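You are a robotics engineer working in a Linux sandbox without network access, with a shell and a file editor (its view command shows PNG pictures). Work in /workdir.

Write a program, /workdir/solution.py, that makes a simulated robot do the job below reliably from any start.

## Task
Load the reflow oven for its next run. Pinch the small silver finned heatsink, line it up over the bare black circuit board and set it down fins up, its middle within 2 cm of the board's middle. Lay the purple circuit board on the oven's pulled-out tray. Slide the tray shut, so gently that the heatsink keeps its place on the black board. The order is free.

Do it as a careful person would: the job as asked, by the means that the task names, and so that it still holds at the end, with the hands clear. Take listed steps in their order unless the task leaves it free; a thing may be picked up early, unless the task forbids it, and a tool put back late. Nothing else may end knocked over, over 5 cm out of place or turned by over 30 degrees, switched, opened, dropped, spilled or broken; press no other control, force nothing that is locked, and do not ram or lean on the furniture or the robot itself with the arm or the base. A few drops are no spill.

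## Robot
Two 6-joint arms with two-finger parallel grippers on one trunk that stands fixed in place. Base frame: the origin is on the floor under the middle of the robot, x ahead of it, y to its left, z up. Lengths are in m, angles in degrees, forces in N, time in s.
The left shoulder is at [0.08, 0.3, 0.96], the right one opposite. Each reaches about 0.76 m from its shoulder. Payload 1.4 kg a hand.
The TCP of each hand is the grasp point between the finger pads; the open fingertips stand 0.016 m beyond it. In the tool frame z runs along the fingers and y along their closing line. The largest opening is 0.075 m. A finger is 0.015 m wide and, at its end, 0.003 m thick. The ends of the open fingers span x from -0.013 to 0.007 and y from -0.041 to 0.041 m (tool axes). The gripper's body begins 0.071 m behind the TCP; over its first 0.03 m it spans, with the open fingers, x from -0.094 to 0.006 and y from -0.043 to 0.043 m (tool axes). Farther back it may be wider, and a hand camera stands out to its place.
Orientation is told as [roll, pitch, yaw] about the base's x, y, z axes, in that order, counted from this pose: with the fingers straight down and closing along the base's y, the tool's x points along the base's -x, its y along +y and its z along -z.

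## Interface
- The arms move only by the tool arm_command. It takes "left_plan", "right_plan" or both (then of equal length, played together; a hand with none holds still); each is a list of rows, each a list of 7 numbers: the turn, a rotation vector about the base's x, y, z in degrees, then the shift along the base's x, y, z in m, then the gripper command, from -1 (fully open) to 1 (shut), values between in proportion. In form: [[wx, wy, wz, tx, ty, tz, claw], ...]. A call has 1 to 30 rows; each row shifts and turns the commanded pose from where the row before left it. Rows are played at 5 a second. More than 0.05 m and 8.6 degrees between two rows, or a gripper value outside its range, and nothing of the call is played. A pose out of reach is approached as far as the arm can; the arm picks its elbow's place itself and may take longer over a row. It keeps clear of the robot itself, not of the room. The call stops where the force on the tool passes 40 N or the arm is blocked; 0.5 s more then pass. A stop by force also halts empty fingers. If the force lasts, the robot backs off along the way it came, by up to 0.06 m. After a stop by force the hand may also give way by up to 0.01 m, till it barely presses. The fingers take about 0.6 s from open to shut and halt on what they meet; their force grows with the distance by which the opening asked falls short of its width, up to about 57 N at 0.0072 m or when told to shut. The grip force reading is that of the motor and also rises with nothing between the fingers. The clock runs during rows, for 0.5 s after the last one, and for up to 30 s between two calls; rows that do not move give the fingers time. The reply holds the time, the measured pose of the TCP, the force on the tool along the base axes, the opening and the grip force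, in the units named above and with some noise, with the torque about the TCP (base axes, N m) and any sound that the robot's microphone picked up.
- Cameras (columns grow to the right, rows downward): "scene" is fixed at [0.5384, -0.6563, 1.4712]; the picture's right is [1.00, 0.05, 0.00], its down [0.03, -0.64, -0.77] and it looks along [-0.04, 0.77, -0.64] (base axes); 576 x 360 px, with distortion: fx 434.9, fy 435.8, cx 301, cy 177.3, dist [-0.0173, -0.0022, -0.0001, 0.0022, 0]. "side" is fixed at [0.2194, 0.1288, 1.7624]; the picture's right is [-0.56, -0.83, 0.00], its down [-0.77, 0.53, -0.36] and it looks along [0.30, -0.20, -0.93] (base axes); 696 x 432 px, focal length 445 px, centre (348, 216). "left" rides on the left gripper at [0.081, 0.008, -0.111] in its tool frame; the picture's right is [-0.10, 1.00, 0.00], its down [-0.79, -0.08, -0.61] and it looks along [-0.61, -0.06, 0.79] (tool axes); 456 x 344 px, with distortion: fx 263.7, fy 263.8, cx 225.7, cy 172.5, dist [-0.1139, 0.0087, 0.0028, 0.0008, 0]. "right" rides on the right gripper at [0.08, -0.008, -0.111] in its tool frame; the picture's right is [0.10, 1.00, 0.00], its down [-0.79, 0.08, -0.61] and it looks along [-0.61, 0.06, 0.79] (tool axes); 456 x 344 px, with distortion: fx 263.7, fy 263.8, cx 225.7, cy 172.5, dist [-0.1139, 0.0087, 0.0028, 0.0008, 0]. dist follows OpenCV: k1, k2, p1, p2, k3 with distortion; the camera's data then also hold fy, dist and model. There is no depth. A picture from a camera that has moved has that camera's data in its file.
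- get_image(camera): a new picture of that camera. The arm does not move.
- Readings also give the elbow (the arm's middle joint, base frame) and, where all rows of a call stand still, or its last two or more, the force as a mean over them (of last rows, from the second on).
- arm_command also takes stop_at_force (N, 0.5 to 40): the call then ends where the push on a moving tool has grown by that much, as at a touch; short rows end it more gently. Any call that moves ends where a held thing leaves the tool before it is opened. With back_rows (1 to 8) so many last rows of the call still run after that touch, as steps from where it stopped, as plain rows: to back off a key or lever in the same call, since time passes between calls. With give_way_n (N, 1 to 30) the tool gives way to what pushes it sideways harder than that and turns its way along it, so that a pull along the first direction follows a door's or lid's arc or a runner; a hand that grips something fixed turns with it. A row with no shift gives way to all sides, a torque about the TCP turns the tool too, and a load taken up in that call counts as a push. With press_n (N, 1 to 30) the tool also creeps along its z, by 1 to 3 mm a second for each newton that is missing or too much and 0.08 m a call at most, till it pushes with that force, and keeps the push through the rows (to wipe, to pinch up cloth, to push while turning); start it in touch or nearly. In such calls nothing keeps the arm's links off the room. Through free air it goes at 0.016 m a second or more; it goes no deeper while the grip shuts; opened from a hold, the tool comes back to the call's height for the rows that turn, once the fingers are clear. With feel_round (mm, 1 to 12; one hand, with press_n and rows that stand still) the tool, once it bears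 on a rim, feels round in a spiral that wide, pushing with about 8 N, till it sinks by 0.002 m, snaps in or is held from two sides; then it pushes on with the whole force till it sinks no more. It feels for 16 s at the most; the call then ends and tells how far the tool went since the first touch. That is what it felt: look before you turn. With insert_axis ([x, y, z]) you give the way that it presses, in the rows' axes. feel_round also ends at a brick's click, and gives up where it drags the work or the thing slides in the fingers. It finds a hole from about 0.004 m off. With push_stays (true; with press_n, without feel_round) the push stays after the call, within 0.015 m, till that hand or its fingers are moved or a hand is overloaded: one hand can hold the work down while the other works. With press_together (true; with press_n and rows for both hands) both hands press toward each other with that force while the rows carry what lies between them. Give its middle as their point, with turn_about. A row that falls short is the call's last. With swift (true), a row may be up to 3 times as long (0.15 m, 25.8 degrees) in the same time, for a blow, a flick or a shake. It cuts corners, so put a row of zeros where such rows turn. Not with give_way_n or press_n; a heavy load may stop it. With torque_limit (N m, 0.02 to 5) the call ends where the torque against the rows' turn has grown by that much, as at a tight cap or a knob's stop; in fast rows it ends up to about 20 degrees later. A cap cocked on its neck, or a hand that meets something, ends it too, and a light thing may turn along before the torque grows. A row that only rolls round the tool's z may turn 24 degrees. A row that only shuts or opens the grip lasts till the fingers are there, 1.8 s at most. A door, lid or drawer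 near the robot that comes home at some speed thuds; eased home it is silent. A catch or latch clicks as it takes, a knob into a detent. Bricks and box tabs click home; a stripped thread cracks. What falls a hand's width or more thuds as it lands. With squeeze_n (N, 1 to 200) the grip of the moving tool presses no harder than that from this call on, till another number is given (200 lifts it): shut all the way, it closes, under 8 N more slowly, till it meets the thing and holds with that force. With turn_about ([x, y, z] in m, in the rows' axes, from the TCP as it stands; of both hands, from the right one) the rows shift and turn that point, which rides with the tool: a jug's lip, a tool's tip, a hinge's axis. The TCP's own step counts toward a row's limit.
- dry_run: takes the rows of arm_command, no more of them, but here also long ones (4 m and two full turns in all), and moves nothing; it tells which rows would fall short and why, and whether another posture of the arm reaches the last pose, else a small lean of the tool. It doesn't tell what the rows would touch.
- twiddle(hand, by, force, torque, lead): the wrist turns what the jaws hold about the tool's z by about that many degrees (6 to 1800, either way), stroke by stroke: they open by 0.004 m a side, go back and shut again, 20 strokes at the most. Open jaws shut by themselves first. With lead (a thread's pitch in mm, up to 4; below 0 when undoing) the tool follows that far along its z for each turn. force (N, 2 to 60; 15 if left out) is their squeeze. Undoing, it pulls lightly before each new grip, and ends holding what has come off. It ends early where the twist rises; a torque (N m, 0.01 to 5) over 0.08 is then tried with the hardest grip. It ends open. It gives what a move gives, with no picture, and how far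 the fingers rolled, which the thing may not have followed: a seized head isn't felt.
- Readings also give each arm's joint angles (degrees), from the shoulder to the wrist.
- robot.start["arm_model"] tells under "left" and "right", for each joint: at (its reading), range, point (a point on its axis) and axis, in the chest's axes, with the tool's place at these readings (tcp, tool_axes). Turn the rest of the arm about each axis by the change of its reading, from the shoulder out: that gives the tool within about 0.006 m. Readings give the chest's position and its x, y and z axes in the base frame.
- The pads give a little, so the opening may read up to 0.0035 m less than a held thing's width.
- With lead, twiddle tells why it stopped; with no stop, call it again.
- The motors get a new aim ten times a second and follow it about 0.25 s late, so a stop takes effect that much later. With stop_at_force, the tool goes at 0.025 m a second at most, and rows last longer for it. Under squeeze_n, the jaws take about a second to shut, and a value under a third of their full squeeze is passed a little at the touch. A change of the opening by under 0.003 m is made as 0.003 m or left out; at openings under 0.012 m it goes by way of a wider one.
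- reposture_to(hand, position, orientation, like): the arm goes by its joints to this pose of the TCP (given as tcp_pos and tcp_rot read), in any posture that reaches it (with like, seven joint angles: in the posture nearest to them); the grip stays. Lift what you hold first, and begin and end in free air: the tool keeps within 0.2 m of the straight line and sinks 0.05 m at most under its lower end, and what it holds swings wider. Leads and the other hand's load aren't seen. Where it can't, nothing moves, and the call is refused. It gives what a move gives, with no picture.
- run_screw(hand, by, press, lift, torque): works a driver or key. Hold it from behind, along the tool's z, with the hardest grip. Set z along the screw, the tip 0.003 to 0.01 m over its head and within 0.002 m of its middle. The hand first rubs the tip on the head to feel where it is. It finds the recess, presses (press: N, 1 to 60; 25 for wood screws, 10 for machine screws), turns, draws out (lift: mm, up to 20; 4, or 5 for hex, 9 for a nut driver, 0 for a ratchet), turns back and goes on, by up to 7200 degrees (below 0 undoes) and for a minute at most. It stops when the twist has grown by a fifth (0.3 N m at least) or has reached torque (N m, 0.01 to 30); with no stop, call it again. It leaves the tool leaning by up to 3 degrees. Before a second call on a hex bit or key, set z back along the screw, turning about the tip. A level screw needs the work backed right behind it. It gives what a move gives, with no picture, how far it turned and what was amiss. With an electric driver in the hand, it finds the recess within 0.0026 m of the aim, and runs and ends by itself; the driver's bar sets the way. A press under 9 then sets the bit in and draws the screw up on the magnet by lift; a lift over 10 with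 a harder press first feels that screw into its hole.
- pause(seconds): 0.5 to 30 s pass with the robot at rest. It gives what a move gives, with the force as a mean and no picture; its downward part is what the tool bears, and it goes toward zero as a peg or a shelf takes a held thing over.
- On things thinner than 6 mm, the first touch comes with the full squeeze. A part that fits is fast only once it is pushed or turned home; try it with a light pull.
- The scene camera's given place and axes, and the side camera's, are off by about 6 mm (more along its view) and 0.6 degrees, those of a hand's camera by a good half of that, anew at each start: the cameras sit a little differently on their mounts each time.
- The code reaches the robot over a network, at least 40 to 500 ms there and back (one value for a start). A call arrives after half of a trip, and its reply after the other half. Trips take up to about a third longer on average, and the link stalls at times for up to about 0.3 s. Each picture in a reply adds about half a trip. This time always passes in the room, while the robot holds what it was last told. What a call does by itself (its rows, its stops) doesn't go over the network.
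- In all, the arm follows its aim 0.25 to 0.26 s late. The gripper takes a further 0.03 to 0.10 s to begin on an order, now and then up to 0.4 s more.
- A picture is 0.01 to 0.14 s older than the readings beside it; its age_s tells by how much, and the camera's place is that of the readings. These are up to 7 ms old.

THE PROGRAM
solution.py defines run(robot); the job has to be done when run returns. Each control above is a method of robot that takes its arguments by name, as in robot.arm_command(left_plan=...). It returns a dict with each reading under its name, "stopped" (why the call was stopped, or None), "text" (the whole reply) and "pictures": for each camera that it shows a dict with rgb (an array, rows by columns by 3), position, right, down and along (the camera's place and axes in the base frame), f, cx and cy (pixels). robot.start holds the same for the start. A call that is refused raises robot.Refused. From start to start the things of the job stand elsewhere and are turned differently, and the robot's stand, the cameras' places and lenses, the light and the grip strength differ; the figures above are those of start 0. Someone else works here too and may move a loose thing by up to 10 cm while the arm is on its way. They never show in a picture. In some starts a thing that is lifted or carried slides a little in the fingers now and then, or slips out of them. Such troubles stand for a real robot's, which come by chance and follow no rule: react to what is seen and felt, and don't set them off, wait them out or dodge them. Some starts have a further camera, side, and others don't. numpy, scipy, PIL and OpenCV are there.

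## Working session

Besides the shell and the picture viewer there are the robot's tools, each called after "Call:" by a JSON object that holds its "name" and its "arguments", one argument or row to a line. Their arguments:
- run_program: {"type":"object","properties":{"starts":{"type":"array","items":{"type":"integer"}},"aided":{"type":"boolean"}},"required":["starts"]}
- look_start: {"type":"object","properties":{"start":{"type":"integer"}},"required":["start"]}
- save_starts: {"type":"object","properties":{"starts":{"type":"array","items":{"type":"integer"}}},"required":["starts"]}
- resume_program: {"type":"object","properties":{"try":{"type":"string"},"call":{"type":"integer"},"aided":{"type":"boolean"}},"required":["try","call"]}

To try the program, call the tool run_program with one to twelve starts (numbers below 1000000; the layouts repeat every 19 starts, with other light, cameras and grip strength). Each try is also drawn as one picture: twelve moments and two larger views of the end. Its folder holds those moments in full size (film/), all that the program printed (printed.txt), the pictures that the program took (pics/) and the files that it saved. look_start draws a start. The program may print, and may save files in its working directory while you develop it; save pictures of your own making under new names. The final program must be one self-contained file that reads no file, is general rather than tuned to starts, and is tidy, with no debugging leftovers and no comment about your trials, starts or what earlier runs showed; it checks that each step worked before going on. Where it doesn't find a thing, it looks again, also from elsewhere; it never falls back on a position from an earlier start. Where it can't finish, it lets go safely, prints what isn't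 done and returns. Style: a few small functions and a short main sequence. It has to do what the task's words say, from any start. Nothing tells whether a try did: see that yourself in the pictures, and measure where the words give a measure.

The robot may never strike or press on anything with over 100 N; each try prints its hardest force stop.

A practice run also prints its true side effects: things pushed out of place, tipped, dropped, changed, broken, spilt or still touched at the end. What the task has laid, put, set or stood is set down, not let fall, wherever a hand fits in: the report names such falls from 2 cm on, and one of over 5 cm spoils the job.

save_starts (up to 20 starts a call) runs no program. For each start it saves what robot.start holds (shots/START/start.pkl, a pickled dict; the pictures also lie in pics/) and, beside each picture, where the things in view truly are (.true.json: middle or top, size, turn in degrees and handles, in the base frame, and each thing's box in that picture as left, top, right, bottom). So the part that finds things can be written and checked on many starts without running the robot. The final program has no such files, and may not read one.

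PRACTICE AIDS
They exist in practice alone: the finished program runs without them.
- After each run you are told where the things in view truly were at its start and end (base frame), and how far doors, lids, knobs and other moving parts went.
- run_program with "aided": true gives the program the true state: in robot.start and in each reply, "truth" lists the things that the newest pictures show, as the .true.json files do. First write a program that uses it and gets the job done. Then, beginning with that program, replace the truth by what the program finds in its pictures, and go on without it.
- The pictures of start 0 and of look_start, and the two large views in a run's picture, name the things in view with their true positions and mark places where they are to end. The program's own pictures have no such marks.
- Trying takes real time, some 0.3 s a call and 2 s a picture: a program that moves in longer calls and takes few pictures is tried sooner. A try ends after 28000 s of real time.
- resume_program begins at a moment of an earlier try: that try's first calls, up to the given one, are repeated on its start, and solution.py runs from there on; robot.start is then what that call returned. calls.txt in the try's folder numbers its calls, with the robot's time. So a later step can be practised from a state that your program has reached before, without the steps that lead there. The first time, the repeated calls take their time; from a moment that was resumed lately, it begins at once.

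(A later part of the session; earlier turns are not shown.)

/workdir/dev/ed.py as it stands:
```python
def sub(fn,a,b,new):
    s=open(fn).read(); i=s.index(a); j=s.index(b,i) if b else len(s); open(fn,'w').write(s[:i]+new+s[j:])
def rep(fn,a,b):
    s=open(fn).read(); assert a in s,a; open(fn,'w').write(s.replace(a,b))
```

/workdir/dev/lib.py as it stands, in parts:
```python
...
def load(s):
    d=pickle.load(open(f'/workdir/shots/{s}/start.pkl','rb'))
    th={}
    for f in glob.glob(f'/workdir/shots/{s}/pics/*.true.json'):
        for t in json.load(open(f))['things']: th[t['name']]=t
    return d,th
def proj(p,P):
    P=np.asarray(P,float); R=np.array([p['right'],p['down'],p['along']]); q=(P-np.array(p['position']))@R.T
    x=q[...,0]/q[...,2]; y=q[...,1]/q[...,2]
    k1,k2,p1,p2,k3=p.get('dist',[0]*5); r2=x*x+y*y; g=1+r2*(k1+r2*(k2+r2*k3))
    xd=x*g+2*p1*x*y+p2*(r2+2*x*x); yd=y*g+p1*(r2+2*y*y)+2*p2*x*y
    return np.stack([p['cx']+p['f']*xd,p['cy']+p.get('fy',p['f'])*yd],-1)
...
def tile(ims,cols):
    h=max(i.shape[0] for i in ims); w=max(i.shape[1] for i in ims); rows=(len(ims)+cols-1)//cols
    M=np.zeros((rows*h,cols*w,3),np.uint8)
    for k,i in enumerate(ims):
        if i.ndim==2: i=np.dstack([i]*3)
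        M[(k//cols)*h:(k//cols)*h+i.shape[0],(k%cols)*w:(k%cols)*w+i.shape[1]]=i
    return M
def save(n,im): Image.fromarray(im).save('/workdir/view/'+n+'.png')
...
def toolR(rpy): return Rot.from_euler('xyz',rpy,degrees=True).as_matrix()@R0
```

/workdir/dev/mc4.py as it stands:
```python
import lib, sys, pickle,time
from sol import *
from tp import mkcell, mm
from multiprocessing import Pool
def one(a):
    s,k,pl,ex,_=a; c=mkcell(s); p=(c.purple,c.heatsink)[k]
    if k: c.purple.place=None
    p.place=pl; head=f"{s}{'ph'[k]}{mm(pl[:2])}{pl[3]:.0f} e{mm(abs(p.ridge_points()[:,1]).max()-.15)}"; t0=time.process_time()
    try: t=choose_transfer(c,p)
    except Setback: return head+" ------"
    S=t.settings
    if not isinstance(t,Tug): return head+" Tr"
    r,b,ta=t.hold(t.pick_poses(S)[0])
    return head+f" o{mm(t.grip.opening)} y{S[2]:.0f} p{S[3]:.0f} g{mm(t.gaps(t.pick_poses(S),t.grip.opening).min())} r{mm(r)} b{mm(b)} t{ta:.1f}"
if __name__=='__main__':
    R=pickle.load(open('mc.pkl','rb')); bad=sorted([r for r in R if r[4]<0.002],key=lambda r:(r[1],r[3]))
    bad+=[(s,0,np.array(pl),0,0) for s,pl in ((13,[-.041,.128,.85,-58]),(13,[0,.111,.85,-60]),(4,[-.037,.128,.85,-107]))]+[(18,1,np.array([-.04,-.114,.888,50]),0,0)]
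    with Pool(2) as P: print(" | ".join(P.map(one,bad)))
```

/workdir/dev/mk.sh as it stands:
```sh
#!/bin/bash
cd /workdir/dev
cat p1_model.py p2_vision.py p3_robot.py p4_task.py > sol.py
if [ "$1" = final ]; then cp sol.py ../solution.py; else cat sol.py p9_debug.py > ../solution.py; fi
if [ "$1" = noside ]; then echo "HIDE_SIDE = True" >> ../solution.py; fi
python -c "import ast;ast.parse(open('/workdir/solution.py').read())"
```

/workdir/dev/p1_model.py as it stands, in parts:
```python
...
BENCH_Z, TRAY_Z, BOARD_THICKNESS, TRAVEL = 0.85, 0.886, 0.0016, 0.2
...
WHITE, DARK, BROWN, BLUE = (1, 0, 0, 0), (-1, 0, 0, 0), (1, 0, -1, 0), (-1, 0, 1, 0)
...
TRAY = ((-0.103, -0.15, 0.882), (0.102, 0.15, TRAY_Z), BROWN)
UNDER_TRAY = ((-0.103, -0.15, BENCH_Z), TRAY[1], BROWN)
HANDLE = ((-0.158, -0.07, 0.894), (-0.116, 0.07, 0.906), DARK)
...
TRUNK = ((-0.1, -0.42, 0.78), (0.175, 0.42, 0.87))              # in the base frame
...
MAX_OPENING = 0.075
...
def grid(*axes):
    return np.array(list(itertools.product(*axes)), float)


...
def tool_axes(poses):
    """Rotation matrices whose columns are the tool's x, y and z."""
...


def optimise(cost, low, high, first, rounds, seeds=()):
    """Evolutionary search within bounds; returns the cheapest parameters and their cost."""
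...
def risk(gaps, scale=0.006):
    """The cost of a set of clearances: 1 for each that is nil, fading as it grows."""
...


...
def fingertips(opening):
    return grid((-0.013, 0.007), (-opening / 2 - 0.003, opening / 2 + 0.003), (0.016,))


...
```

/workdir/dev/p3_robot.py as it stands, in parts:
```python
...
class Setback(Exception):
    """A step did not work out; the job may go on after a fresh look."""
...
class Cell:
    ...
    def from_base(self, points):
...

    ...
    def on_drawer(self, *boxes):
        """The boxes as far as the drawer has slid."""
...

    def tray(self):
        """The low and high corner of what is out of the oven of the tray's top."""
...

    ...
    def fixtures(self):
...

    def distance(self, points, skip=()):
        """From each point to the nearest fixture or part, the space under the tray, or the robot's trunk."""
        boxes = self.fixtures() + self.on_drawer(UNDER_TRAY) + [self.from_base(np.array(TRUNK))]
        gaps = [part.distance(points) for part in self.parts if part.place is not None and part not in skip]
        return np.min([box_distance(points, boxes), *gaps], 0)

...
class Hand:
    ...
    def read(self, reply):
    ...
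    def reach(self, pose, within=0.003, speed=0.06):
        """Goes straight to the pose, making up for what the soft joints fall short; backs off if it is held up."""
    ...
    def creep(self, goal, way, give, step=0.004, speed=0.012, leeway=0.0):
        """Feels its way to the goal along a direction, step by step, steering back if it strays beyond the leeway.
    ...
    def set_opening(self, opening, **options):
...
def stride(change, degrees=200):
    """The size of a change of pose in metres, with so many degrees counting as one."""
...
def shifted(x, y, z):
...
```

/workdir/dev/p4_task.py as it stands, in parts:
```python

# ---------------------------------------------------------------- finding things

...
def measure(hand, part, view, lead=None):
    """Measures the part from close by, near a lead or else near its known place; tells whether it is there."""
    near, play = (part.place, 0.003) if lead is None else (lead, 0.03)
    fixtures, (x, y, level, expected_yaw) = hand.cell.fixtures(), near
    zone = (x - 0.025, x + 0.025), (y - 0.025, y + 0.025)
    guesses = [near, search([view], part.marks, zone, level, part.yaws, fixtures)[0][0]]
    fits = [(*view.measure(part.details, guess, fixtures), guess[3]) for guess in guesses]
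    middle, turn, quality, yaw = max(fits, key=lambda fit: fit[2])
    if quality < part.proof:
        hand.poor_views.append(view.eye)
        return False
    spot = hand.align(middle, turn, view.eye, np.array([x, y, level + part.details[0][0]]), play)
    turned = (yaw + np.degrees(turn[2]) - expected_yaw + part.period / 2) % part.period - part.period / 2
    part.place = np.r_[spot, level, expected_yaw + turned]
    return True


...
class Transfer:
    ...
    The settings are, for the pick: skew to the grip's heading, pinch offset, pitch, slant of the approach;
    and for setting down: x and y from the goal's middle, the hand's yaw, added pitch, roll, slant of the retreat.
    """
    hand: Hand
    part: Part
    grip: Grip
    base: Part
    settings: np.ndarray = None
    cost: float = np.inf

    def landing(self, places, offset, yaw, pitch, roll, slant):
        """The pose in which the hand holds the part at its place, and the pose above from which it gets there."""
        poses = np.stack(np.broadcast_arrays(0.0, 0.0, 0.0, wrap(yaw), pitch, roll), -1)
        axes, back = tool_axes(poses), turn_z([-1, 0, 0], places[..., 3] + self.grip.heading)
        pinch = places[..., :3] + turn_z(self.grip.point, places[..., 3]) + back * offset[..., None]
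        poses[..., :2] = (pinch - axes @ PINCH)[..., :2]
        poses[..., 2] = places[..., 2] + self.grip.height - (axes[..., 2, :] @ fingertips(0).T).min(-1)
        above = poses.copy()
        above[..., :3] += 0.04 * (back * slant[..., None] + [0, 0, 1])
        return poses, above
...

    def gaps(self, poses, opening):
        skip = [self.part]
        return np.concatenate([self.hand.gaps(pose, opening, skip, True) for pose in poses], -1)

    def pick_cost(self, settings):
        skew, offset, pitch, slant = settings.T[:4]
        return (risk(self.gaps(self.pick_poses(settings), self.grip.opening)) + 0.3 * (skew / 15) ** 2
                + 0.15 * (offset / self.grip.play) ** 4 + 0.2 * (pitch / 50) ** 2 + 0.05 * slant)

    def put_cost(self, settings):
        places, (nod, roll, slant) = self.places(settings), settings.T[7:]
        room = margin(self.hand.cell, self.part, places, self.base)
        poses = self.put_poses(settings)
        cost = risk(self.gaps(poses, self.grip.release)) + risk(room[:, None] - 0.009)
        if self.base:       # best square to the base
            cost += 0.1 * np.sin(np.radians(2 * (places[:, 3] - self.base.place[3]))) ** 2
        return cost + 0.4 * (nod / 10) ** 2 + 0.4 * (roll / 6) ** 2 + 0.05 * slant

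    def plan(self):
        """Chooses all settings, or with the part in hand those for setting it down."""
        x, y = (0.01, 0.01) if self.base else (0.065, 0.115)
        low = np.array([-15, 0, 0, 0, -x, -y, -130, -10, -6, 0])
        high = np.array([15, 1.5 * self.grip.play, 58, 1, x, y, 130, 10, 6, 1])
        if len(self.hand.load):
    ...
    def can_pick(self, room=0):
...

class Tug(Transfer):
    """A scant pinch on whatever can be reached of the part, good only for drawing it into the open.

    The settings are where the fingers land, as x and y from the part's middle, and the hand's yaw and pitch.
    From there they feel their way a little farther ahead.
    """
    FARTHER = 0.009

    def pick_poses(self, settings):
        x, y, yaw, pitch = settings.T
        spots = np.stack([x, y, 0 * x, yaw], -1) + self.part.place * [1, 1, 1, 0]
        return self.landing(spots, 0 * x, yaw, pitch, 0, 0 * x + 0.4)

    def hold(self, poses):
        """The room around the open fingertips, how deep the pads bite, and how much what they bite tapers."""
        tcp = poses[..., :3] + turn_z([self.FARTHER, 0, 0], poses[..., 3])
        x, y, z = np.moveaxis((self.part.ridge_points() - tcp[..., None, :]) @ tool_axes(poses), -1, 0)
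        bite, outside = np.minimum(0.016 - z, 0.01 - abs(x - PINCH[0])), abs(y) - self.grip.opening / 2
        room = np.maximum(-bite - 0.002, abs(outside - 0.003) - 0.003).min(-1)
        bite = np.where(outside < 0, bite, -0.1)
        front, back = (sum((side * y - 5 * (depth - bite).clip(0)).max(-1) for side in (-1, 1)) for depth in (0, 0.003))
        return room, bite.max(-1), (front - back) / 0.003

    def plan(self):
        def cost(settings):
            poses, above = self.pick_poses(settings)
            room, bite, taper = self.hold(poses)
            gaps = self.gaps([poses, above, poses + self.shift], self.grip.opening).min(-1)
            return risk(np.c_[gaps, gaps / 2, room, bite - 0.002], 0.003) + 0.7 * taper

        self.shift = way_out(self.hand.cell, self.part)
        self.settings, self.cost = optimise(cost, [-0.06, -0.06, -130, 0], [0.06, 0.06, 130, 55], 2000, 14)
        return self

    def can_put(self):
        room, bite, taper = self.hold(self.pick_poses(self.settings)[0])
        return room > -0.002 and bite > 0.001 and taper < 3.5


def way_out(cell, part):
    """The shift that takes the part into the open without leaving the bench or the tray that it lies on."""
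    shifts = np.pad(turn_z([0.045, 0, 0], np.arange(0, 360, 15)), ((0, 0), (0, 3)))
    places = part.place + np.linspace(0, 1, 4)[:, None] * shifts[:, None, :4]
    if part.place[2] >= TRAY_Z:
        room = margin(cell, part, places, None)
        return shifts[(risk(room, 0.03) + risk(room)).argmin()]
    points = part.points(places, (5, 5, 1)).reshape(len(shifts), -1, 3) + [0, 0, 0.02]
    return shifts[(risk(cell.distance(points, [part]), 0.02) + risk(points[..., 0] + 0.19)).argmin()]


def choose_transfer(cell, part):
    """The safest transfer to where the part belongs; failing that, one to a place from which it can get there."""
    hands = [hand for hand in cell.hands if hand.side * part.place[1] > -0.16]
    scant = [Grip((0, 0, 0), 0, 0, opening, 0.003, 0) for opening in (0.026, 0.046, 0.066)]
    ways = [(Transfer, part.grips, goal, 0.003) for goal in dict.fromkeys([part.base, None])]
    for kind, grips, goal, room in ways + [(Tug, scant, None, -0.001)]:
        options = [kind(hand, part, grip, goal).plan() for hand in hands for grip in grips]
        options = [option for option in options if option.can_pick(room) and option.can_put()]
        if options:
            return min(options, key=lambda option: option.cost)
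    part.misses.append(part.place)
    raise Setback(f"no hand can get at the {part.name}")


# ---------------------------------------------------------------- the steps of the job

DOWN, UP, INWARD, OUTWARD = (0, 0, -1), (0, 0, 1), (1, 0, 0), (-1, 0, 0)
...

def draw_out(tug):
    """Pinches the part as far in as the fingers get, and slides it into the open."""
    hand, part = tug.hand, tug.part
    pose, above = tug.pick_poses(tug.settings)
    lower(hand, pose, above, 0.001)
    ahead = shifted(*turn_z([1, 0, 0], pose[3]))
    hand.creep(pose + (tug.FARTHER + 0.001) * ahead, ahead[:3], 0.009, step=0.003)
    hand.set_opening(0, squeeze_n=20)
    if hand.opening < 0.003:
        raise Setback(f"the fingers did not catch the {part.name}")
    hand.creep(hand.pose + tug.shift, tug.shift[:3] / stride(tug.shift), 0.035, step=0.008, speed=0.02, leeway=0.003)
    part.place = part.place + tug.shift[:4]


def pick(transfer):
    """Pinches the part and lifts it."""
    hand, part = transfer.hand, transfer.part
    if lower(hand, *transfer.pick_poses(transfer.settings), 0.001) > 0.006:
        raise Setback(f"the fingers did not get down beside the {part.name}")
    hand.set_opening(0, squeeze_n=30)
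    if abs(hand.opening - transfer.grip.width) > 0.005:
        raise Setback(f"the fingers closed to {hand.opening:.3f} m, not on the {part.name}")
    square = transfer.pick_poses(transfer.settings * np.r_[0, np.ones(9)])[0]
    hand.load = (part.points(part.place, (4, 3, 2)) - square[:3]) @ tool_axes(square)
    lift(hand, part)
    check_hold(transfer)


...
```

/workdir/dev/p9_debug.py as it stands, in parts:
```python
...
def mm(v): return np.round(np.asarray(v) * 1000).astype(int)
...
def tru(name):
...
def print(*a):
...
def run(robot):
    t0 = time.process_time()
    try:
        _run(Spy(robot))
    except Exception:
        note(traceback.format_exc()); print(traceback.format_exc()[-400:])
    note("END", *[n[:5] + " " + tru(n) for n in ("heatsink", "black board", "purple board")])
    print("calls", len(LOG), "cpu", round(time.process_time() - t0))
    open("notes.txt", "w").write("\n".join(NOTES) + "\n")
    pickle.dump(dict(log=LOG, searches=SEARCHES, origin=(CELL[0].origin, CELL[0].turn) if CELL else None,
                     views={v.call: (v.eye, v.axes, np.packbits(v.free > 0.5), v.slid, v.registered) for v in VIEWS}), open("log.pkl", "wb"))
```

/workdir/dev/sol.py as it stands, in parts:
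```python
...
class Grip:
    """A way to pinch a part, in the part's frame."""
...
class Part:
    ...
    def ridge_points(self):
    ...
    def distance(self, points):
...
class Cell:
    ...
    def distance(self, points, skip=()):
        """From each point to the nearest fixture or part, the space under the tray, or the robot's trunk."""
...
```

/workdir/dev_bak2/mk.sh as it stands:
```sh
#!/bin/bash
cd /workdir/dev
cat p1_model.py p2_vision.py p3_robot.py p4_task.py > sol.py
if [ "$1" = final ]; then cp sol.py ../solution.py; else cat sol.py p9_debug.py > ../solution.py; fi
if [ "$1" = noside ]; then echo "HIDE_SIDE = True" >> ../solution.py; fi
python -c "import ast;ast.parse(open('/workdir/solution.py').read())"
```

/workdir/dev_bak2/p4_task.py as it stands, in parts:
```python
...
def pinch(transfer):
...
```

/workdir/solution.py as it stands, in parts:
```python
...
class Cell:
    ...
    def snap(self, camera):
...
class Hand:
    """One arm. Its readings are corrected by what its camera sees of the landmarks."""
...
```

Call:
{"name": "run_program", "arguments": {
  "starts": [14],
  "aided": true
}}

```text
start 14: the program ran to its end; ended at 50 s after 24 calls; force stops 0; side effects: none; picture: runs/024_start14/film.png
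truly, at the start (base frame, m): heatsink middle [0.561, -0.361, 0.861], turned -53.0 degrees; bare bus board middle [0.604, -0.112, 0.887], turned 96.0 degrees; lighting board middle [0.479, 0.372, 0.857], turned -171.0 degrees; reflow oven tray top [0.64, 0.0, 0.886], turned -90.0 degrees; reflow oven drawer middle [0.595, 0.0, 0.899], slid to 0.2 (shut 0.0, open 0.2); stencil printer lid middle [0.653, 0.42, 0.884], turned to -0.0 degrees (shut 0.0, open 100.0); stencil squeegee middle [0.669, 0.49, 0.913], slid to 0.0 (shut 0.0, open 0.14); crimper lever middle [0.603, -0.65, 1.033], turned to -38.0 degrees (shut -38.0, open 2.0); inspection microscope save button middle [0.705, -0.44, 0.883], slid to -0.0 (shut 0.0, open 0.003)
truly, at the end (base frame, m): heatsink middle [0.561, -0.361, 0.861], turned -53.0 degrees; bare bus board middle [0.604, -0.112, 0.887], turned 96.0 degrees; lighting board middle [0.479, 0.372, 0.857], turned -171.0 degrees; reflow oven tray top [0.64, 0.0, 0.886], turned -90.0 degrees; reflow oven drawer middle [0.595, 0.0, 0.899], slid to 0.2 (shut 0.0, open 0.2); stencil printer lid middle [0.653, 0.42, 0.884], turned to -0.0 degrees (shut 0.0, open 100.0); stencil squeegee middle [0.669, 0.49, 0.913], slid to 0.0 (shut 0.0, open 0.14)
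truly, parts that move: reflow oven drawer slides from 0 (shut) to 200 (open) mm: 200 at the start, 200 to 200 on the way, 200 at the end; stencil printer lid turns from 0 (shut) to 100 (open) degrees: -0 at the start, -0 to -0 on the way, -0 at the end; stencil squeegee slides from 0 (shut) to 140 (open) mm: 0 at the start, 0 to 0 on the way, 0 at the end; crimper lever turns from -38 (shut) to 2 (open) degrees: -38 at the start, -38 to -38 on the way, -38 at the end; inspection microscope save button slides from 0 (shut) to 3 (open) mm: -0 at the start, -0 to -0 on the way, -0 at the end; inspection microscope  switch turns from -7 (shut) to 7 (open) degrees: -7 at the start, -7 to -7 on the way, -7 at the end; reflow oven power switch turns from -7 (shut) to 7 (open) degrees: -7 at the start, -7 to -7 on the way, -7 at the end
Not done: the purple board is not in place; the tray is not shut.
calls 25 cpu 2
```

```bash
cd /workdir/dev && cat > fs.py <<'E'
import lib,pickle,numpy as np,cv2
L=pickle.load(open('/workdir/runs/024_start14/log.pkl','rb'))['log']
ims=[]; last=None
def plane(p,r,y):
    R=lib.toolR(r['left_tcp_rot']); t=np.array(r['left_tcp_pos'])
    X,Z=np.meshgrid(np.arange(-.07,.05,.00025),np.arange(-.06,.05,.00025))
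    P=t+np.stack([X,0*X+y,Z],-1)@R.T; uv=lib.proj(p,P).astype(np.float32)
    im=cv2.remap((255*(p['rgb']/255.)**.6).astype(np.uint8),uv[...,0],uv[...,1],cv2.INTER_CUBIC)
    im[::40,::4]=(255,255,0); im[::4,::40]=(255,255,0); cv2.circle(im,(280,240),3,(255,0,0),-1); return im
for m,k,r in L:
    if 'left_tcp_pos' in r: last=r
    if m=='get_image':
        p=r['pictures']['right']; ims+= [p['rgb'],plane(p,last,-last['left_opening']/2)]
r=L[0][2]; ims+=[plane(r['pictures']['left'],r,-.0375),plane(r['pictures']['left'],r,.0375)]
lib.save('fs',lib.tile(ims,3))
E
python fs.py
```

```text
(no output)
```

View /workdir/view/fs.png

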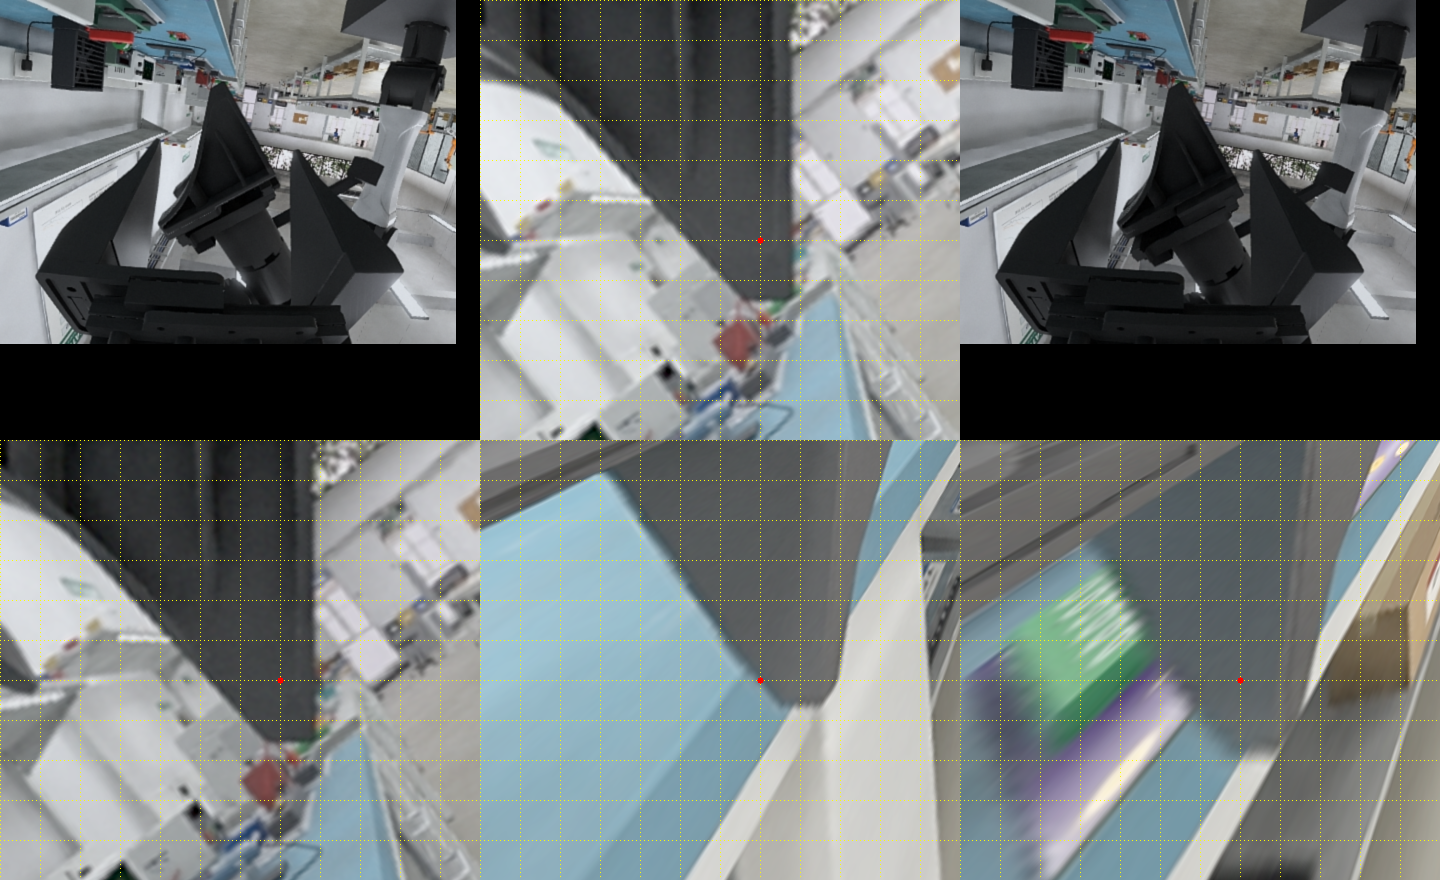

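```bash
cd /workdir/dev && python - <<'E'
from ed import *
rep('p1_model.py','''    return grid((-0.013, 0.007), (-opening / 2 - 0.003, opening / 2 + 0.003), (0.016,))
''','''    return grid((-0.005, 0.007), (-opening / 2 - 0.003, opening / 2 + 0.003), (0.016,))


def finger_gaps(points, poses, opening):
    """For each pose and point: how far it lies outside the pads' outline, before a pad, and behind a finger's back."""
    x, y, z = np.moveaxis((points - poses[..., None, :3]) @ tool_axes(poses), -1, 0)
    back, between = 0.016 - z, opening / 2 - abs(y)
    outline = np.max([-back, x - 0.007, -0.73 * (x + 0.004) - 0.68 * back], 0)
    return np.array([outline, between, -0.94 * (between + 0.003) - 0.34 * back.clip(0)])
''')
sub('p4_task.py','class Tug(Transfer):','def way_out(','''class Tug(Transfer):
    """A scant pinch on whatever can be reached of the part, good only for sliding it into the open.

    The settings are the x and y of the lowest fingertip from the part's middle, and the hand's yaw, pitch and roll.
    """
    ROLL = 0.01

    def pick_poses(self, settings):
        poses = np.insert(settings, 2, self.grip.height, -1) + shifted(*self.part.place[:3])
        axes = tool_axes(poses)
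        tips = fingertips(self.grip.opening) @ np.swapaxes(axes, -1, -2)
        poses[..., :3] -= np.take_along_axis(tips, tips[..., 2:].argmin(-2)[..., None], -2)[..., 0, :]
        above = poses.copy()
        above[..., :3] -= 0.04 * axes[..., 2]
        return poses, above

    def catch(self, poses):
        """How far the hand could fall short of these poses before the part would be squeezed out of the fingers."""
        points = self.part.ridge_points()
        outline, between, _ = finger_gaps(points, poses, self.grip.opening)
        across = tool_axes(poses)[..., 1] @ points.T
        bite = np.where(between > 0, -outline, -0.1)
        first_met = [(side * across + 0.25 * bite + 5 * bite.clip(None, 0)).argmax(-1)[..., None] for side in (-1, 1)]
        return np.take_along_axis(bite, np.concatenate(first_met, -1), -1).min(-1) + 0.1 * bite.max(-1) - 0.002

    def plan(self):
        def cost(settings):
            poses, above = self.pick_poses(settings)
            gaps = self.gaps([poses, above, poses + self.shift], self.grip.opening).min(-1)
            room = finger_gaps(self.part.ridge_points(), np.array([poses, 0.8 * poses + 0.2 * above]), self.grip.opening)
            return risk(np.c_[gaps + 0.002, room.max(0).min((0, -1)), self.catch(poses)], 0.003)

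        self.shift, limits = way_out(self.hand.cell, self.part), np.array([0.08, 0.08, 130, 55, self.ROLL])
        self.settings, self.cost = optimise(cost, limits * [-1, -1, -1, 0, -1], limits, 3000, 14)
        return self

    def can_put(self):
        return self.cost < 2


class Hook(Tug):
    """The back of one open finger, set behind a ridge of the part: it reaches farther under the tray than a pinch."""
    ROLL = 45

    def catch(self, poses):
        """How deep the finger would cut into a ridge on the first stretch of its way."""
        outline, between, behind = finger_gaps(self.part.ridge_points(), poses + self.shift / 4, self.grip.opening)
        return -np.max([outline + 0.002, between, behind], 0).min(-1)


''')
rep('p4_task.py','''    scant = [Grip((0, 0, 0), 0, 0, opening, 0.003, 0) for opening in (0.026, 0.046, 0.066)]
''','''    scant = [Grip((0, 0, 0), 0, 0, opening, 0.004, 0) for opening in (0.026, 0.046, 0.062, MAX_OPENING)]
''')
rep('p4_task.py','(Tug, scant, None, -0.001)','(Tug, scant[:-1], None, -0.002), (Hook, scant[-1:] * 2, None, -0.002)')
rep('p1_model.py','UNDER_TRAY = ((-0.103, -0.15, BENCH_Z), TRAY[1], BROWN)','UNDER_TRAY = [((-0.103, -0.15 + d, 0.882 - d), (0.102, 0.15 - d, TRAY_Z), BROWN) for d in (0.008, 0.016, 0.028)]')
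rep('p3_robot.py','self.on_drawer(UNDER_TRAY)','self.on_drawer(*UNDER_TRAY)')
E
grep -n "for x, sign in grid" -B3 -A3 p1_model.py
```

```text
138-    balls += [(x, y, -0.09, 0) for x, y in grid((-0.07, -0.044, -0.02), (-0.045, 0.045))]
139-    for z, front, thickness in ((0.003, -0.02, 0.008), (-0.012, -0.04, 0.015), (-0.027, -0.065, 0.021),
140-                                (-0.042, -0.088, 0.027), (-0.06, -0.088, 0.03)):
141:        for x, sign in grid(np.linspace(front, 0.007, int(-front / 0.02) + 1), (-1, 0, 1)):
142-            balls.append((x, sign * (opening / 2 + thickness), z, 0))
143-    return np.array(balls)
144-
```

```bash
cd /workdir/dev && python - <<'E'
from ed import *
rep('p1_model.py','UNDER_TRAY = [((-0.103, -0.15 + d, 0.882 - d), (0.102, 0.15 - d, TRAY_Z), BROWN) for d in (0.008, 0.016, 0.028)]','UNDER_TRAY = ((-0.103, -0.15, BENCH_Z), TRAY[1], BROWN)')
rep('p3_robot.py','''        boxes = self.fixtures() + self.on_drawer(*UNDER_TRAY) + [self.from_base(np.array(TRUNK))]
''','''        boxes = self.fixtures() + [self.from_base(np.array(TRUNK))]
        boxes += [] if UNDER_TRAY in skip else self.on_drawer(UNDER_TRAY)
''')
rep('p4_task.py','''    def gaps(self, poses, opening):
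        skip = [self.part]
        return np.concatenate([self.hand.gaps(pose, opening, skip, True) for pose in poses], -1)
''','''    def gaps(self, poses, opening):
        return np.concatenate([self.hand.gaps(pose, opening, [self.part], True) for pose in poses], -1)
''')
rep('p4_task.py','0.25 * bite + 5','0.4 * bite + 5')
sub('p4_task.py','''    def plan(self):
        def cost(settings):
            poses, above''','class Hook(','''    def gaps(self, poses, opening):
        """The least clearance of the hand, and exactly that of the fingers from the ridges and the tray's edges."""
        pose, above = poses
        hand = self.hand.gaps(np.array([pose, above, pose + self.shift]), opening, [self.part, UNDER_TRAY], True)
        low, high = self.hand.cell.tray()
        edges = grid(np.arange(low[0], high[0], 0.004), (low[1], high[1]), [TRAY_Z - 0.003])
        fingers = finger_gaps(np.vstack([self.part.ridge_points(), edges]), np.linspace(pose, above, 6)[:3], opening)
        return np.stack([hand.min((0, -1)) + 0.002, fingers.max(0).min((0, -1))], -1)

    def plan(self):
        def cost(settings):
            poses = self.pick_poses(settings)
            return risk(np.c_[self.gaps(poses, self.grip.opening), self.catch(poses[0])], 0.003)

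        self.shift, limits = way_out(self.hand.cell, self.part), np.array([0.08, 0.08, 130, 55, self.ROLL])
        self.settings, self.cost = optimise(cost, limits * [-1, -1, -1, 0, -1], limits, 2000, 16)
        return self

    def can_put(self):
        return self.catch(self.pick_poses(self.settings)[0]) > 0.001


''')
sub('p4_task.py','def draw_out(tug):','def pick(','''def draw_out(tug):
    """Takes a scant hold of the part, slides it into the open and lets go."""
    hand, part = tug.hand, tug.part
    pose, above = tug.pick_poses(tug.settings)
    hand.reach(above, 0.002)
    hand.creep(pose, tool_axes(pose)[:, 2], 0.015)
    if not isinstance(tug, Hook):
        hand.set_opening(0, squeeze_n=20)
    hand.creep(hand.pose + tug.shift, tug.shift[:3] / stride(tug.shift), 0.035, step=0.005, speed=0.02)
    part.place = part.place + tug.shift[:4]
    hand.set_opening(tug.grip.opening)
    hand.reach(hand.pose + above - pose, 0.005)
    hand.set_opening(MAX_OPENING)


''')
s=open('mc4.py').read()
i=s.index('    r,b,ta='); j=s.index("if __name__")
s=s[:i]+'''    P=t.pick_poses(S)
    return head+f" {type(t).__name__[0]}{mm(t.grip.opening)} {S[2]:.0f},{S[3]:.0f},{S[4]:.0f} g{mm(t.gaps(P,t.grip.opening))} c{mm(t.catch(P[0]))}"
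'''+s[j:]
s=s.replace('if r[4]<0.002]','if r[4]<0.002 and (r[1]==0 or r[3]>0.01)]')
open('mc4.py','w').write(s)
E
./mk.sh; time python mc4.py
```

```text
13p[-23 108]-59 e0 T62 -47,33,0 g[4 7] c5 | 13p[  6 115]-59 e7 T62 -46,35,0 g[3 7] c4 | 5p[ 14 117]-139 e7 T62 -41,29,0 g[4 7] c4 | 13p[ 18 120]-59 e12 T62 -46,36,0 g[3 7] c4 | 13p[ -6 120]-59 e12 T62 -47,31,0 g[4 7] c5 | 1p[ -8 140]-165 e17 T62 14,20,0 g[ 4 10] c5 | 4p[ 17 130]-104 e25 T62 75,26,-0 g[ 5 10] c5 | 5p[ -3 130]-139 e20 T46 -41,25,-0 g[5 6] c4 | 4p[ 11 134]-104 e29 T62 71,26,-0 g[ 5 15] c4 | 4p[ -7 135]-104 e30 T62 76,26,0 g[ 5 19] c5 | 1p[ 17 151]-165 e28 T62 -44,26,-0 g[5 7] c4 | 4p[-40 142]-104 e37 T46 90,0,-0 g[8 5] c6 | 5p[ 10 143]-139 e34 T62 -21,26,0 g[5 6] c4 | 13p[ 29 142]-59 e34 T62 -44,42,0 g[2 7] c4 | 8p[-48 158]84 e45 T62 85,0,0 g[12 17] c7 | 16p[-46 153]135 e25 T62 -62,54,-0 g[5 5] c4 | 8p[-42 160]84 e47 T62 85,0,0 g[11 18] c7 | 11p[-30 165]154 e26 T62 -15,29,0 g[ 4 12] c5 | 16p[ 24 160]135 e32 T62 115,0,0 g[6 7] c6 | 16p[-66 187]135 e59 T62 65,0,-0 g[13 12] c6 | 11p[-67 195]154 e56 T62 -43,53,0 g[13 12] c4 | 16p[-83 193]135 e65 Tr | 11p[-63 212]154 e74 T26 -27,21,-0 g[12 10] c5 | 11p[-74 215]154 e77 T62 -28,51,0 g[13 20] c4 | 5p[ 69 217]-139 e107 T62 -30,42,0 g[15 11] c4 | 18h[ -64 -134]97 e11 T62 7,19,-0 g[4 6] c9 | 2h[  -7 -131]63 e12 T62 45,26,-0 g[5 7] c8 | 2h[  34 -141]63 e23 T62 42,33,-0 g[4 5] c9 | 18h[  33 -154]97 e32 T62 8,26,-0 g[5 6] c9 | 18h[ -76 -160]97 e37 Tr | 0h[ -53 -158]110 e38 T62 20,23,-0 g[4 6] c9 | 18h[  15 -164]97 e41 T62 7,26,-0 g[5 6] c9 | 0h[ -55 -163]110 e43 T62 20,21,-0 g[4 6] c8 | 2h[ -49 -165]63 e46 T62 -27,19,0 g[4 6] c9 | 0h[ -61 -174]110 e54 T62 11,21,0 g[4 5] c8 | 0h[  38 -180]110 e60 T62 12,40,-0 g[2 3] c8 | 0h[ -68 -184]110 e65 T62 -50,19,-0 g[4 4] c9 | 18h[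  57 -189]97 e67 T62 18,52,0 g[5 3] c8 | 10h[   1 -191]103 e70 T62 14,35,-0 g[6 5] c9 | 0h[ -59 -190]110 e70 H75 77,55,-26 g[4 5] c4 | 13p[-41 128]-58 e20 T46 -56,32,0 g[4 9] c4 | 13p[  0 111]-60 e3 T62 -48,35,0 g[3 6] c5 | 4p[-37 128]-107 e23 T46 75,26,0 g[ 5 11] c5 | 18h[ -40 -114]50 e-4 T62 36,35,-0 g[5 7] c9
real	3m12.086s
user	5m18.548s
sys	0m49.615s
```

```bash
cd /workdir/dev && python - <<'E'
from ed import *
sub('p4_task.py','''    def gaps(self, poses, opening):
        """The least clearance''','''    def plan(self):
        def cost(settings):
            poses = self''','''    def gaps(self, poses, opening):
        """The least clearance of the hand, and more exactly that of the fingers from the ridges and the tray."""
        (pose, above), (low, high) = poses, self.hand.cell.tray()
        hand = self.hand.gaps(np.array([pose, above, pose + self.shift]), opening, [self.part, UNDER_TRAY], True)
        tray = grid(np.arange(low[0], high[0], 0.006), np.linspace(low[1], high[1], 26), [TRAY_Z - 0.003])
        points = np.vstack([self.part.ridge_points(), tray[self.part.distance(tray) < 0.06]])
        fingers = finger_gaps(points, np.array([pose, 0.7 * pose + 0.3 * above]), opening)
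        return np.stack([hand.min((0, -1)) + 0.002, fingers.max(0).min((0, -1))], -1)

''')
rep('p1_model.py','''    x, y, z = np.moveaxis((points - poses[..., None, :3]) @ tool_axes(poses), -1, 0)
''','''    x, y, z = np.moveaxis((points - poses[..., None, :3]) @ tool_axes(poses), -1, 0).astype(np.float32, order="C")
''')
E
./mk.sh; time python mc4.py
```

```text
13p[-23 108]-59 e0 T46 -7,21,0 g[ 3 -1] c1 | 13p[  6 115]-59 e7 T46 -6,32,0 g[ 4 -1] c1 | 5p[ 14 117]-139 e7 H75 -26,38,-42 g[5 2] c2 | 13p[ 18 120]-59 e12 T46 -1,29,-0 g[ 4 -1] c1 | 13p[ -6 120]-59 e12 T62 -4,25,0 g[ 5 -1] c1 | 1p[ -8 140]-165 e17 T62 94,0,0 g[3 5] c3 | 4p[ 17 130]-104 e25 T62 92,0,0 g[8 9] c3 | 5p[ -3 130]-139 e20 T46 -55,37,0 g[3 2] c2 | 4p[ 11 134]-104 e29 T62 96,0,-0 g[10 10] c3 | 4p[ -7 135]-104 e30 T62 96,0,-0 g[12 10] c3 | 1p[ 17 151]-165 e28 T46 -72,36,-0 g[3 4] c2 | 4p[-40 142]-104 e37 T62 97,0,-0 g[15 10] c3 | 5p[ 10 143]-139 e34 T26 -49,34,-0 g[9 7] c2 | 13p[ 29 142]-59 e34 T62 13,35,0 g[5 1] c1 | 8p[-48 158]84 e45 T62 84,0,0 g[12 16] c7 | 16p[-46 153]135 e25 T62 -62,54,-0 g[7 4] c4 | 8p[-42 160]84 e47 T62 85,0,-0 g[11 17] c7 | 11p[-30 165]154 e26 T26 -80,36,0 g[5 4] c2 | 16p[ 24 160]135 e32 T26 -40,51,0 g[11  8] c4 | 16p[-66 187]135 e59 T62 65,1,0 g[14 11] c6 | 11p[-67 195]154 e56 T62 -42,54,0 g[12 12] c4 | 16p[-83 193]135 e65 Tr | 11p[-63 212]154 e74 T46 -24,14,0 g[12  8] c5 | 11p[-74 215]154 e77 T62 -27,52,-0 g[13 20] c4 | 5p[ 69 217]-139 e107 T62 -29,40,0 g[14 11] c4 | 18h[ -64 -134]97 e11 H75 0,15,9 g[3 2] c2 | 2h[  -7 -131]63 e12 H75 6,38,9 g[3 1] c1 | 2h[  34 -141]63 e23 T62 77,53,-0 g[1 2] c1 | 18h[  33 -154]97 e32 T62 76,55,-0 g[5 6] c6 | 18h[ -76 -160]97 e37 Tr | 0h[ -53 -158]110 e38 H75 -80,20,26 g[7 1] c1 | 18h[  15 -164]97 e41 T62 75,51,-0 g[10  6] c9 | 0h[ -55 -163]110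 e43 H75 -80,23,26 g[9 1] c2 | 2h[ -49 -165]63 e46 T62 -95,0,0 g[4 7] c4 | 0h[ -61 -174]110 e54 ------ | 0h[  38 -180]110 e60 T62 41,55,0 g[3 2] c5 | 0h[ -68 -184]110 e65 T62 -50,19,-0 g[3 4] c8 | 18h[  57 -189]97 e67 T62 17,53,0 g[5 3] c8 | 10h[   1 -191]103 e70 T62 17,35,-0 g[7 5] c9 | 0h[ -59 -190]110 e70 H75 60,53,0 g[9 6] c3 | 13p[-41 128]-58 e20 T26 -60,30,-0 g[5 0] c5 | 13p[  0 111]-60 e3 T62 -10,30,0 g[ 4 -1] c1 | 4p[-37 128]-107 e23 T62 90,0,0 g[12 10] c3 | 18h[ -40 -114]50 e-4 T62 36,35,-0 g[5 7] c9
real	2m29.406s
user	4m39.198s
sys	0m8.550s
```

```bash
cd /workdir/dev && python - <<'E'
from ed import *
rep('p1_model.py','UNDER_TRAY = ((-0.103, -0.15, BENCH_Z), TRAY[1], BROWN)','''UNDER_RIM = ((-0.103, -0.15, BENCH_Z), (0.102, 0.15, TRAY_Z), BROWN)
UNDER_TRAY = ((-0.103, -0.13, BENCH_Z), (0.102, 0.13, TRAY_Z), BROWN)''')
rep('p3_robot.py','''        boxes = self.fixtures() + [self.from_base(np.array(TRUNK))]
        boxes += [] if UNDER_TRAY in skip else self.on_drawer(UNDER_TRAY)
''','''        hollow = UNDER_TRAY if UNDER_RIM in skip else UNDER_RIM
        boxes = self.fixtures() + self.on_drawer(hollow) + [self.from_base(np.array(TRUNK))]
''')
rep('p4_task.py','[self.part, UNDER_TRAY], True)','[self.part, UNDER_RIM], True)')
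rep('p4_task.py','''        (pose, above), (low, high) = poses, self.hand.cell.tray()
''','''        (pose, above), place = poses, self.part.place
''')
rep('p4_task.py','''        tray = grid(np.arange(low[0], high[0], 0.006), np.linspace(low[1], high[1], 26), [TRAY_Z - 0.003])
        points = np.vstack([self.part.ridge_points(), tray[self.part.distance(tray) < 0.06]])
''','''        rim = grid(np.arange(-0.1, 0.1, 0.004), np.sign(place[1]) * np.linspace(0.132, 0.15, 4), [TRAY[0][2]])
        points = np.vstack([self.part.ridge_points(), rim])
''')
rep('p4_task.py','[outline + 0.002, between, behind]','[outline + 0.003, between - 0.004, behind]')
sub('p4_task.py','def choose_transfer(','# ------','''def choose_transfer(cell, part):
    """The safest transfer to where the part belongs; failing that, one to a place from which it can get there."""
    hands = [hand for hand in cell.hands if hand.side * part.place[1] > -0.16]
    direct = [[(Transfer, grip, goal) for grip in part.grips] for goal in dict.fromkeys([part.base, None])]
    scant = [(kind, Grip((0, 0, 0), 0, 0, opening, 0.004, 0), None)
             for kind, opening in ((Tug, 0.028), (Tug, 0.046), (Tug, 0.064), (Hook, MAX_OPENING))]
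    for ways in direct + [scant]:
        options = [kind(hand, part, grip, goal).plan() for hand in hands for kind, grip, goal in ways]
        options = [option for option in options if option.can_pick(option.ROOM) and option.can_put()]
        if options:
            return min(options, key=lambda option: option.cost)
    part.misses.append(part.place)
    raise Setback(f"no hand can get at the {part.name}")


''')
rep('p4_task.py','''    cost: float = np.inf

''','''    cost: float = np.inf
    ROOM = 0.003

''')
rep('p4_task.py','    ROLL = 0.01\n','    ROOM, ROLL = 0.0005, 0\n')
E
./mk.sh; time python mc4.py
```

```text
13p[-23 108]-59 e0 ------ | 13p[  6 115]-59 e7 H75 -13,35,-44 g[5 1] c2 | 5p[ 14 117]-139 e7 H75 -25,38,-45 g[5 2] c2 | 13p[ 18 120]-59 e12 H75 -13,35,-42 g[5 1] c2 | 13p[ -6 120]-59 e12 H75 33,5,-38 g[4 2] c2 | 1p[ -8 140]-165 e17 T64 94,0,0 g[3 4] c3 | 4p[ 17 130]-104 e25 T46 96,0,0 g[10  7] c4 | 5p[ -3 130]-139 e20 H75 -28,34,-42 g[5 2] c2 | 4p[ 11 134]-104 e29 T64 96,0,0 g[10 11] c4 | 4p[ -7 135]-104 e30 T64 92,0,0 g[12 11] c3 | 1p[ 17 151]-165 e28 T64 -62,37,0 g[3 3] c2 | 4p[-40 142]-104 e37 T64 90,0,0 g[9 7] c6 | 5p[ 10 143]-139 e34 T28 -50,34,0 g[10  7] c2 | 13p[ 29 142]-59 e34 H75 2,32,-44 g[6 3] c2 | 8p[-48 158]84 e45 T64 84,0,0 g[11 20] c7 | 16p[-46 153]135 e25 T64 -60,44,0 g[5 6] c4 | 8p[-42 160]84 e47 T64 85,0,0 g[11 19] c7 | 11p[-30 165]154 e26 T28 -80,36,0 g[5 5] c2 | 16p[ 24 160]135 e32 T28 -47,34,0 g[10  8] c4 | 16p[-66 187]135 e59 T64 66,0,0 g[13 13] c6 | 11p[-67 195]154 e56 T64 -44,54,0 g[12 15] c4 | 16p[-83 193]135 e65 Tr | 11p[-63 212]154 e74 T46 -25,14,0 g[11  9] c5 | 11p[-74 215]154 e77 T64 -27,52,0 g[12 20] c4 | 5p[ 69 217]-139 e107 T64 -29,44,0 g[14 12] c4 | 18h[ -64 -134]97 e11 ------ | 2h[  -7 -131]63 e12 ------ | 2h[  34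 -141]63 e23 T46 79,51,0 g[1 1] c3 | 18h[  33 -154]97 e32 T64 76,52,0 g[3 6] c5 | 18h[ -76 -160]97 e37 Tr | 0h[ -53 -158]110 e38 H75 -44,16,8 g[7 2] c2 | 18h[  15 -164]97 e41 T64 76,53,0 g[10  7] c9 | 0h[ -55 -163]110 e43 H75 -71,6,8 g[5 5] c3 | 2h[ -49 -165]63 e46 T64 -95,0,0 g[4 8] c4 | 0h[ -61 -174]110 e54 H75 -70,4,45 g[12  2] c2 | 0h[  38 -180]110 e60 T64 40,55,0 g[3 3] c4 | 0h[ -68 -184]110 e65 T64 -50,18,0 g[4 4] c9 | 18h[  57 -189]97 e67 T64 17,53,0 g[5 3] c9 | 10h[   1 -191]103 e70 T64 27,54,0 g[7 4] c9 | 0h[ -59 -190]110 e70 H75 -71,0,23 g[10  4] c4 | 13p[-41 128]-58 e20 H75 35,4,-39 g[6 3] c2 | 13p[  0 111]-60 e3 ------ | 4p[-37 128]-107 e23 T64 90,0,0 g[11  9] c4 | 18h[ -40 -114]50 e-4 H75 -40,7,35 g[12  6] c6
real	2m40.915s
user	5m2.448s
sys	0m10.165s
```

```bash
cd /workdir/dev && python - <<'E'
from ed import *
rep('p4_task.py','''    middle, turn, quality, yaw = max(fits, key=lambda fit: fit[2])
''','''    middle, turn, quality, yaw = fits[0] if fits[0][2] > max(fits[1][2] - 0.1, part.proof) else fits[1]
''')
E
cat > pre_stop.py <<'E'

COUNT = [0]
_approach = approach
def approach(cell, part):
    COUNT[0] += 1
    if COUNT[0] > 4: raise RuntimeError("enough")
    t = _approach(cell, part)
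    print(type(t).__name__, tru(part.name))
    if not isinstance(t, Tug): raise RuntimeError("free")
    return t
_creep = Hand.creep
def creep(h, *a, **k):
    r = _creep(h, *a, **k); h.cell.snap(h.name); return r
Hand.creep = creep
E
sed -i 's/print(traceback.format_exc()\[-400:\])/print(traceback.format_exc()[-150:])/' p9_debug.py
./mk.sh && cat pre_resume.py pre_stop.py >> ../solution.py
```

```text
(no output)
```

Call:
{"name": "resume_program", "arguments": {
  "try": "016_start4",
  "call": 24,
  "aided": true
}}

```text
start 4: the program ran to its end; ended at 322 s after 135 calls; force stops 0; side effects: none; picture: runs/025_start4/film.png
truly, at the start (base frame, m): heatsink middle [0.406, -0.256, 0.861], turned -10.0 degrees; bare bus board middle [0.496, 0.116, 0.887], turned -49.0 degrees; lighting board middle [0.444, 0.306, 0.857], turned -104.0 degrees; reflow oven tray top [0.49, 0.1, 0.886], turned -90.0 degrees; reflow oven drawer middle [0.445, 0.1, 0.899], slid to 0.2 (shut 0.0, open 0.2); stencil printer lid middle [0.503, 0.52, 0.884], turned to -0.0 degrees (shut 0.0, open 100.0); inspection microscope save button middle [0.555, -0.34, 0.883], slid to -0.0 (shut 0.0, open 0.003); inspection microscope  switch middle [0.565, -0.212, 0.885], turned to -7.0 degrees (shut -7.0, open 7.0); stencil squeegee middle [0.519, 0.59, 0.913], slid to 0.0 (shut 0.0, open 0.14); crimper lever middle [0.453, -0.55, 1.033], turned to -38.0 degrees (shut -38.0, open 2.0); reflow oven start button middle [0.586, 0.05, 1.022], slid to -0.0 (shut 0.0, open 0.003); inspection microscope middle [0.65, -0.28, 1.015], turned -90.0 degrees; reflow oven power switch middle [0.584, -0.02, 1.022], turned to -7.0 degrees (shut -7.0, open 7.0); microscope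 head middle [0.662, -0.28, 1.072], slid to 0.0 (shut 0.0, open 0.03); reflow oven middle [0.74, 0.1, 0.955], turned -90.0 degrees
truly, at the end (base frame, m): heatsink middle [0.406, -0.256, 0.861], turned -10.0 degrees; bare bus board middle [0.496, 0.116, 0.887], turned -49.0 degrees; lighting board middle [0.449, 0.226, 0.857], turned -105.0 degrees; reflow oven tray top [0.49, 0.1, 0.886], turned -90.0 degrees; reflow oven drawer middle [0.445, 0.1, 0.899], slid to 0.2 (shut 0.0, open 0.2); inspection microscope  switch middle [0.565, -0.212, 0.885], turned to -7.0 degrees (shut -7.0, open 7.0); inspection microscope save button middle [0.555, -0.34, 0.883], slid to -0.0 (shut 0.0, open 0.003); inspection microscope middle [0.65, -0.28, 1.015], turned -90.0 degrees; stencil printer lid middle [0.503, 0.52, 0.884], turned to -0.0 degrees (shut 0.0, open 100.0); reflow oven power switch middle [0.584, -0.02, 1.022], turned to -7.0 degrees (shut -7.0, open 7.0); microscope head middle [0.662, -0.28, 1.072], slid to 0.0 (shut 0.0, open 0.03); crimper lever middle [0.453, -0.55, 1.033], turned to -38.0 degrees (shut -38.0, open 2.0); stencil squeegee middle [0.519, 0.59, 0.913], slid to 0.0 (shut 0.0, open 0.14); reflow oven start button middle [0.586, 0.05, 1.022], slid to -0.0 (shut 0.0, open 0.003); microscope focus dial middle [0.75, -0.308, 0.99], turned to 0.1 degrees (shut 0.0, open 180.0)
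truly, parts that move: reflow oven drawer slides from 0 (shut) to 200 (open) mm: 200 at the start, 200 to 200 on the way, 200 at the end; stencil printer lid turns from 0 (shut) to 100 (open) degrees: -0 at the start, -0 to -0 on the way, -0 at the end; inspection microscope save button slides from 0 (shut) to 3 (open) mm: -0 at the start, -0 to -0 on the way, -0 at the end; inspection microscope  switch turns from -7 (shut) to 7 (open) degrees: -7 at the start, -7 to -7 on the way, -7 at the end; stencil squeegee slides from 0 (shut) to 140 (open) mm: 0 at the start, 0 to 0 on the way, 0 at the end; crimper lever turns from -38 (shut) to 2 (open) degrees: -38 at the start, -38 to -38 on the way, -38 at the end; reflow oven start button slides from 0 (shut) to 3 (open) mm: -0 at the start, -0 to -0 on the way, -0 at the end; reflow oven power switch turns from -7 (shut) to 7 (open) degrees: -7 at the start, -7 to -7 on the way, -7 at the end
Looking again: the purple board is not where it seemed to be.
Tug true [-37 128 857][-107]
Looking again: the purple board is not where it seemed to be.
Transfer true [ -84 -356  861][-10]
2, in approach
    if not isinstance(t, Tug): raise RuntimeError("free")
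                               ^^^^^^^^^^^^^^^^^^^^^^^^^^
RuntimeError: free

calls 133 cpu 59
```

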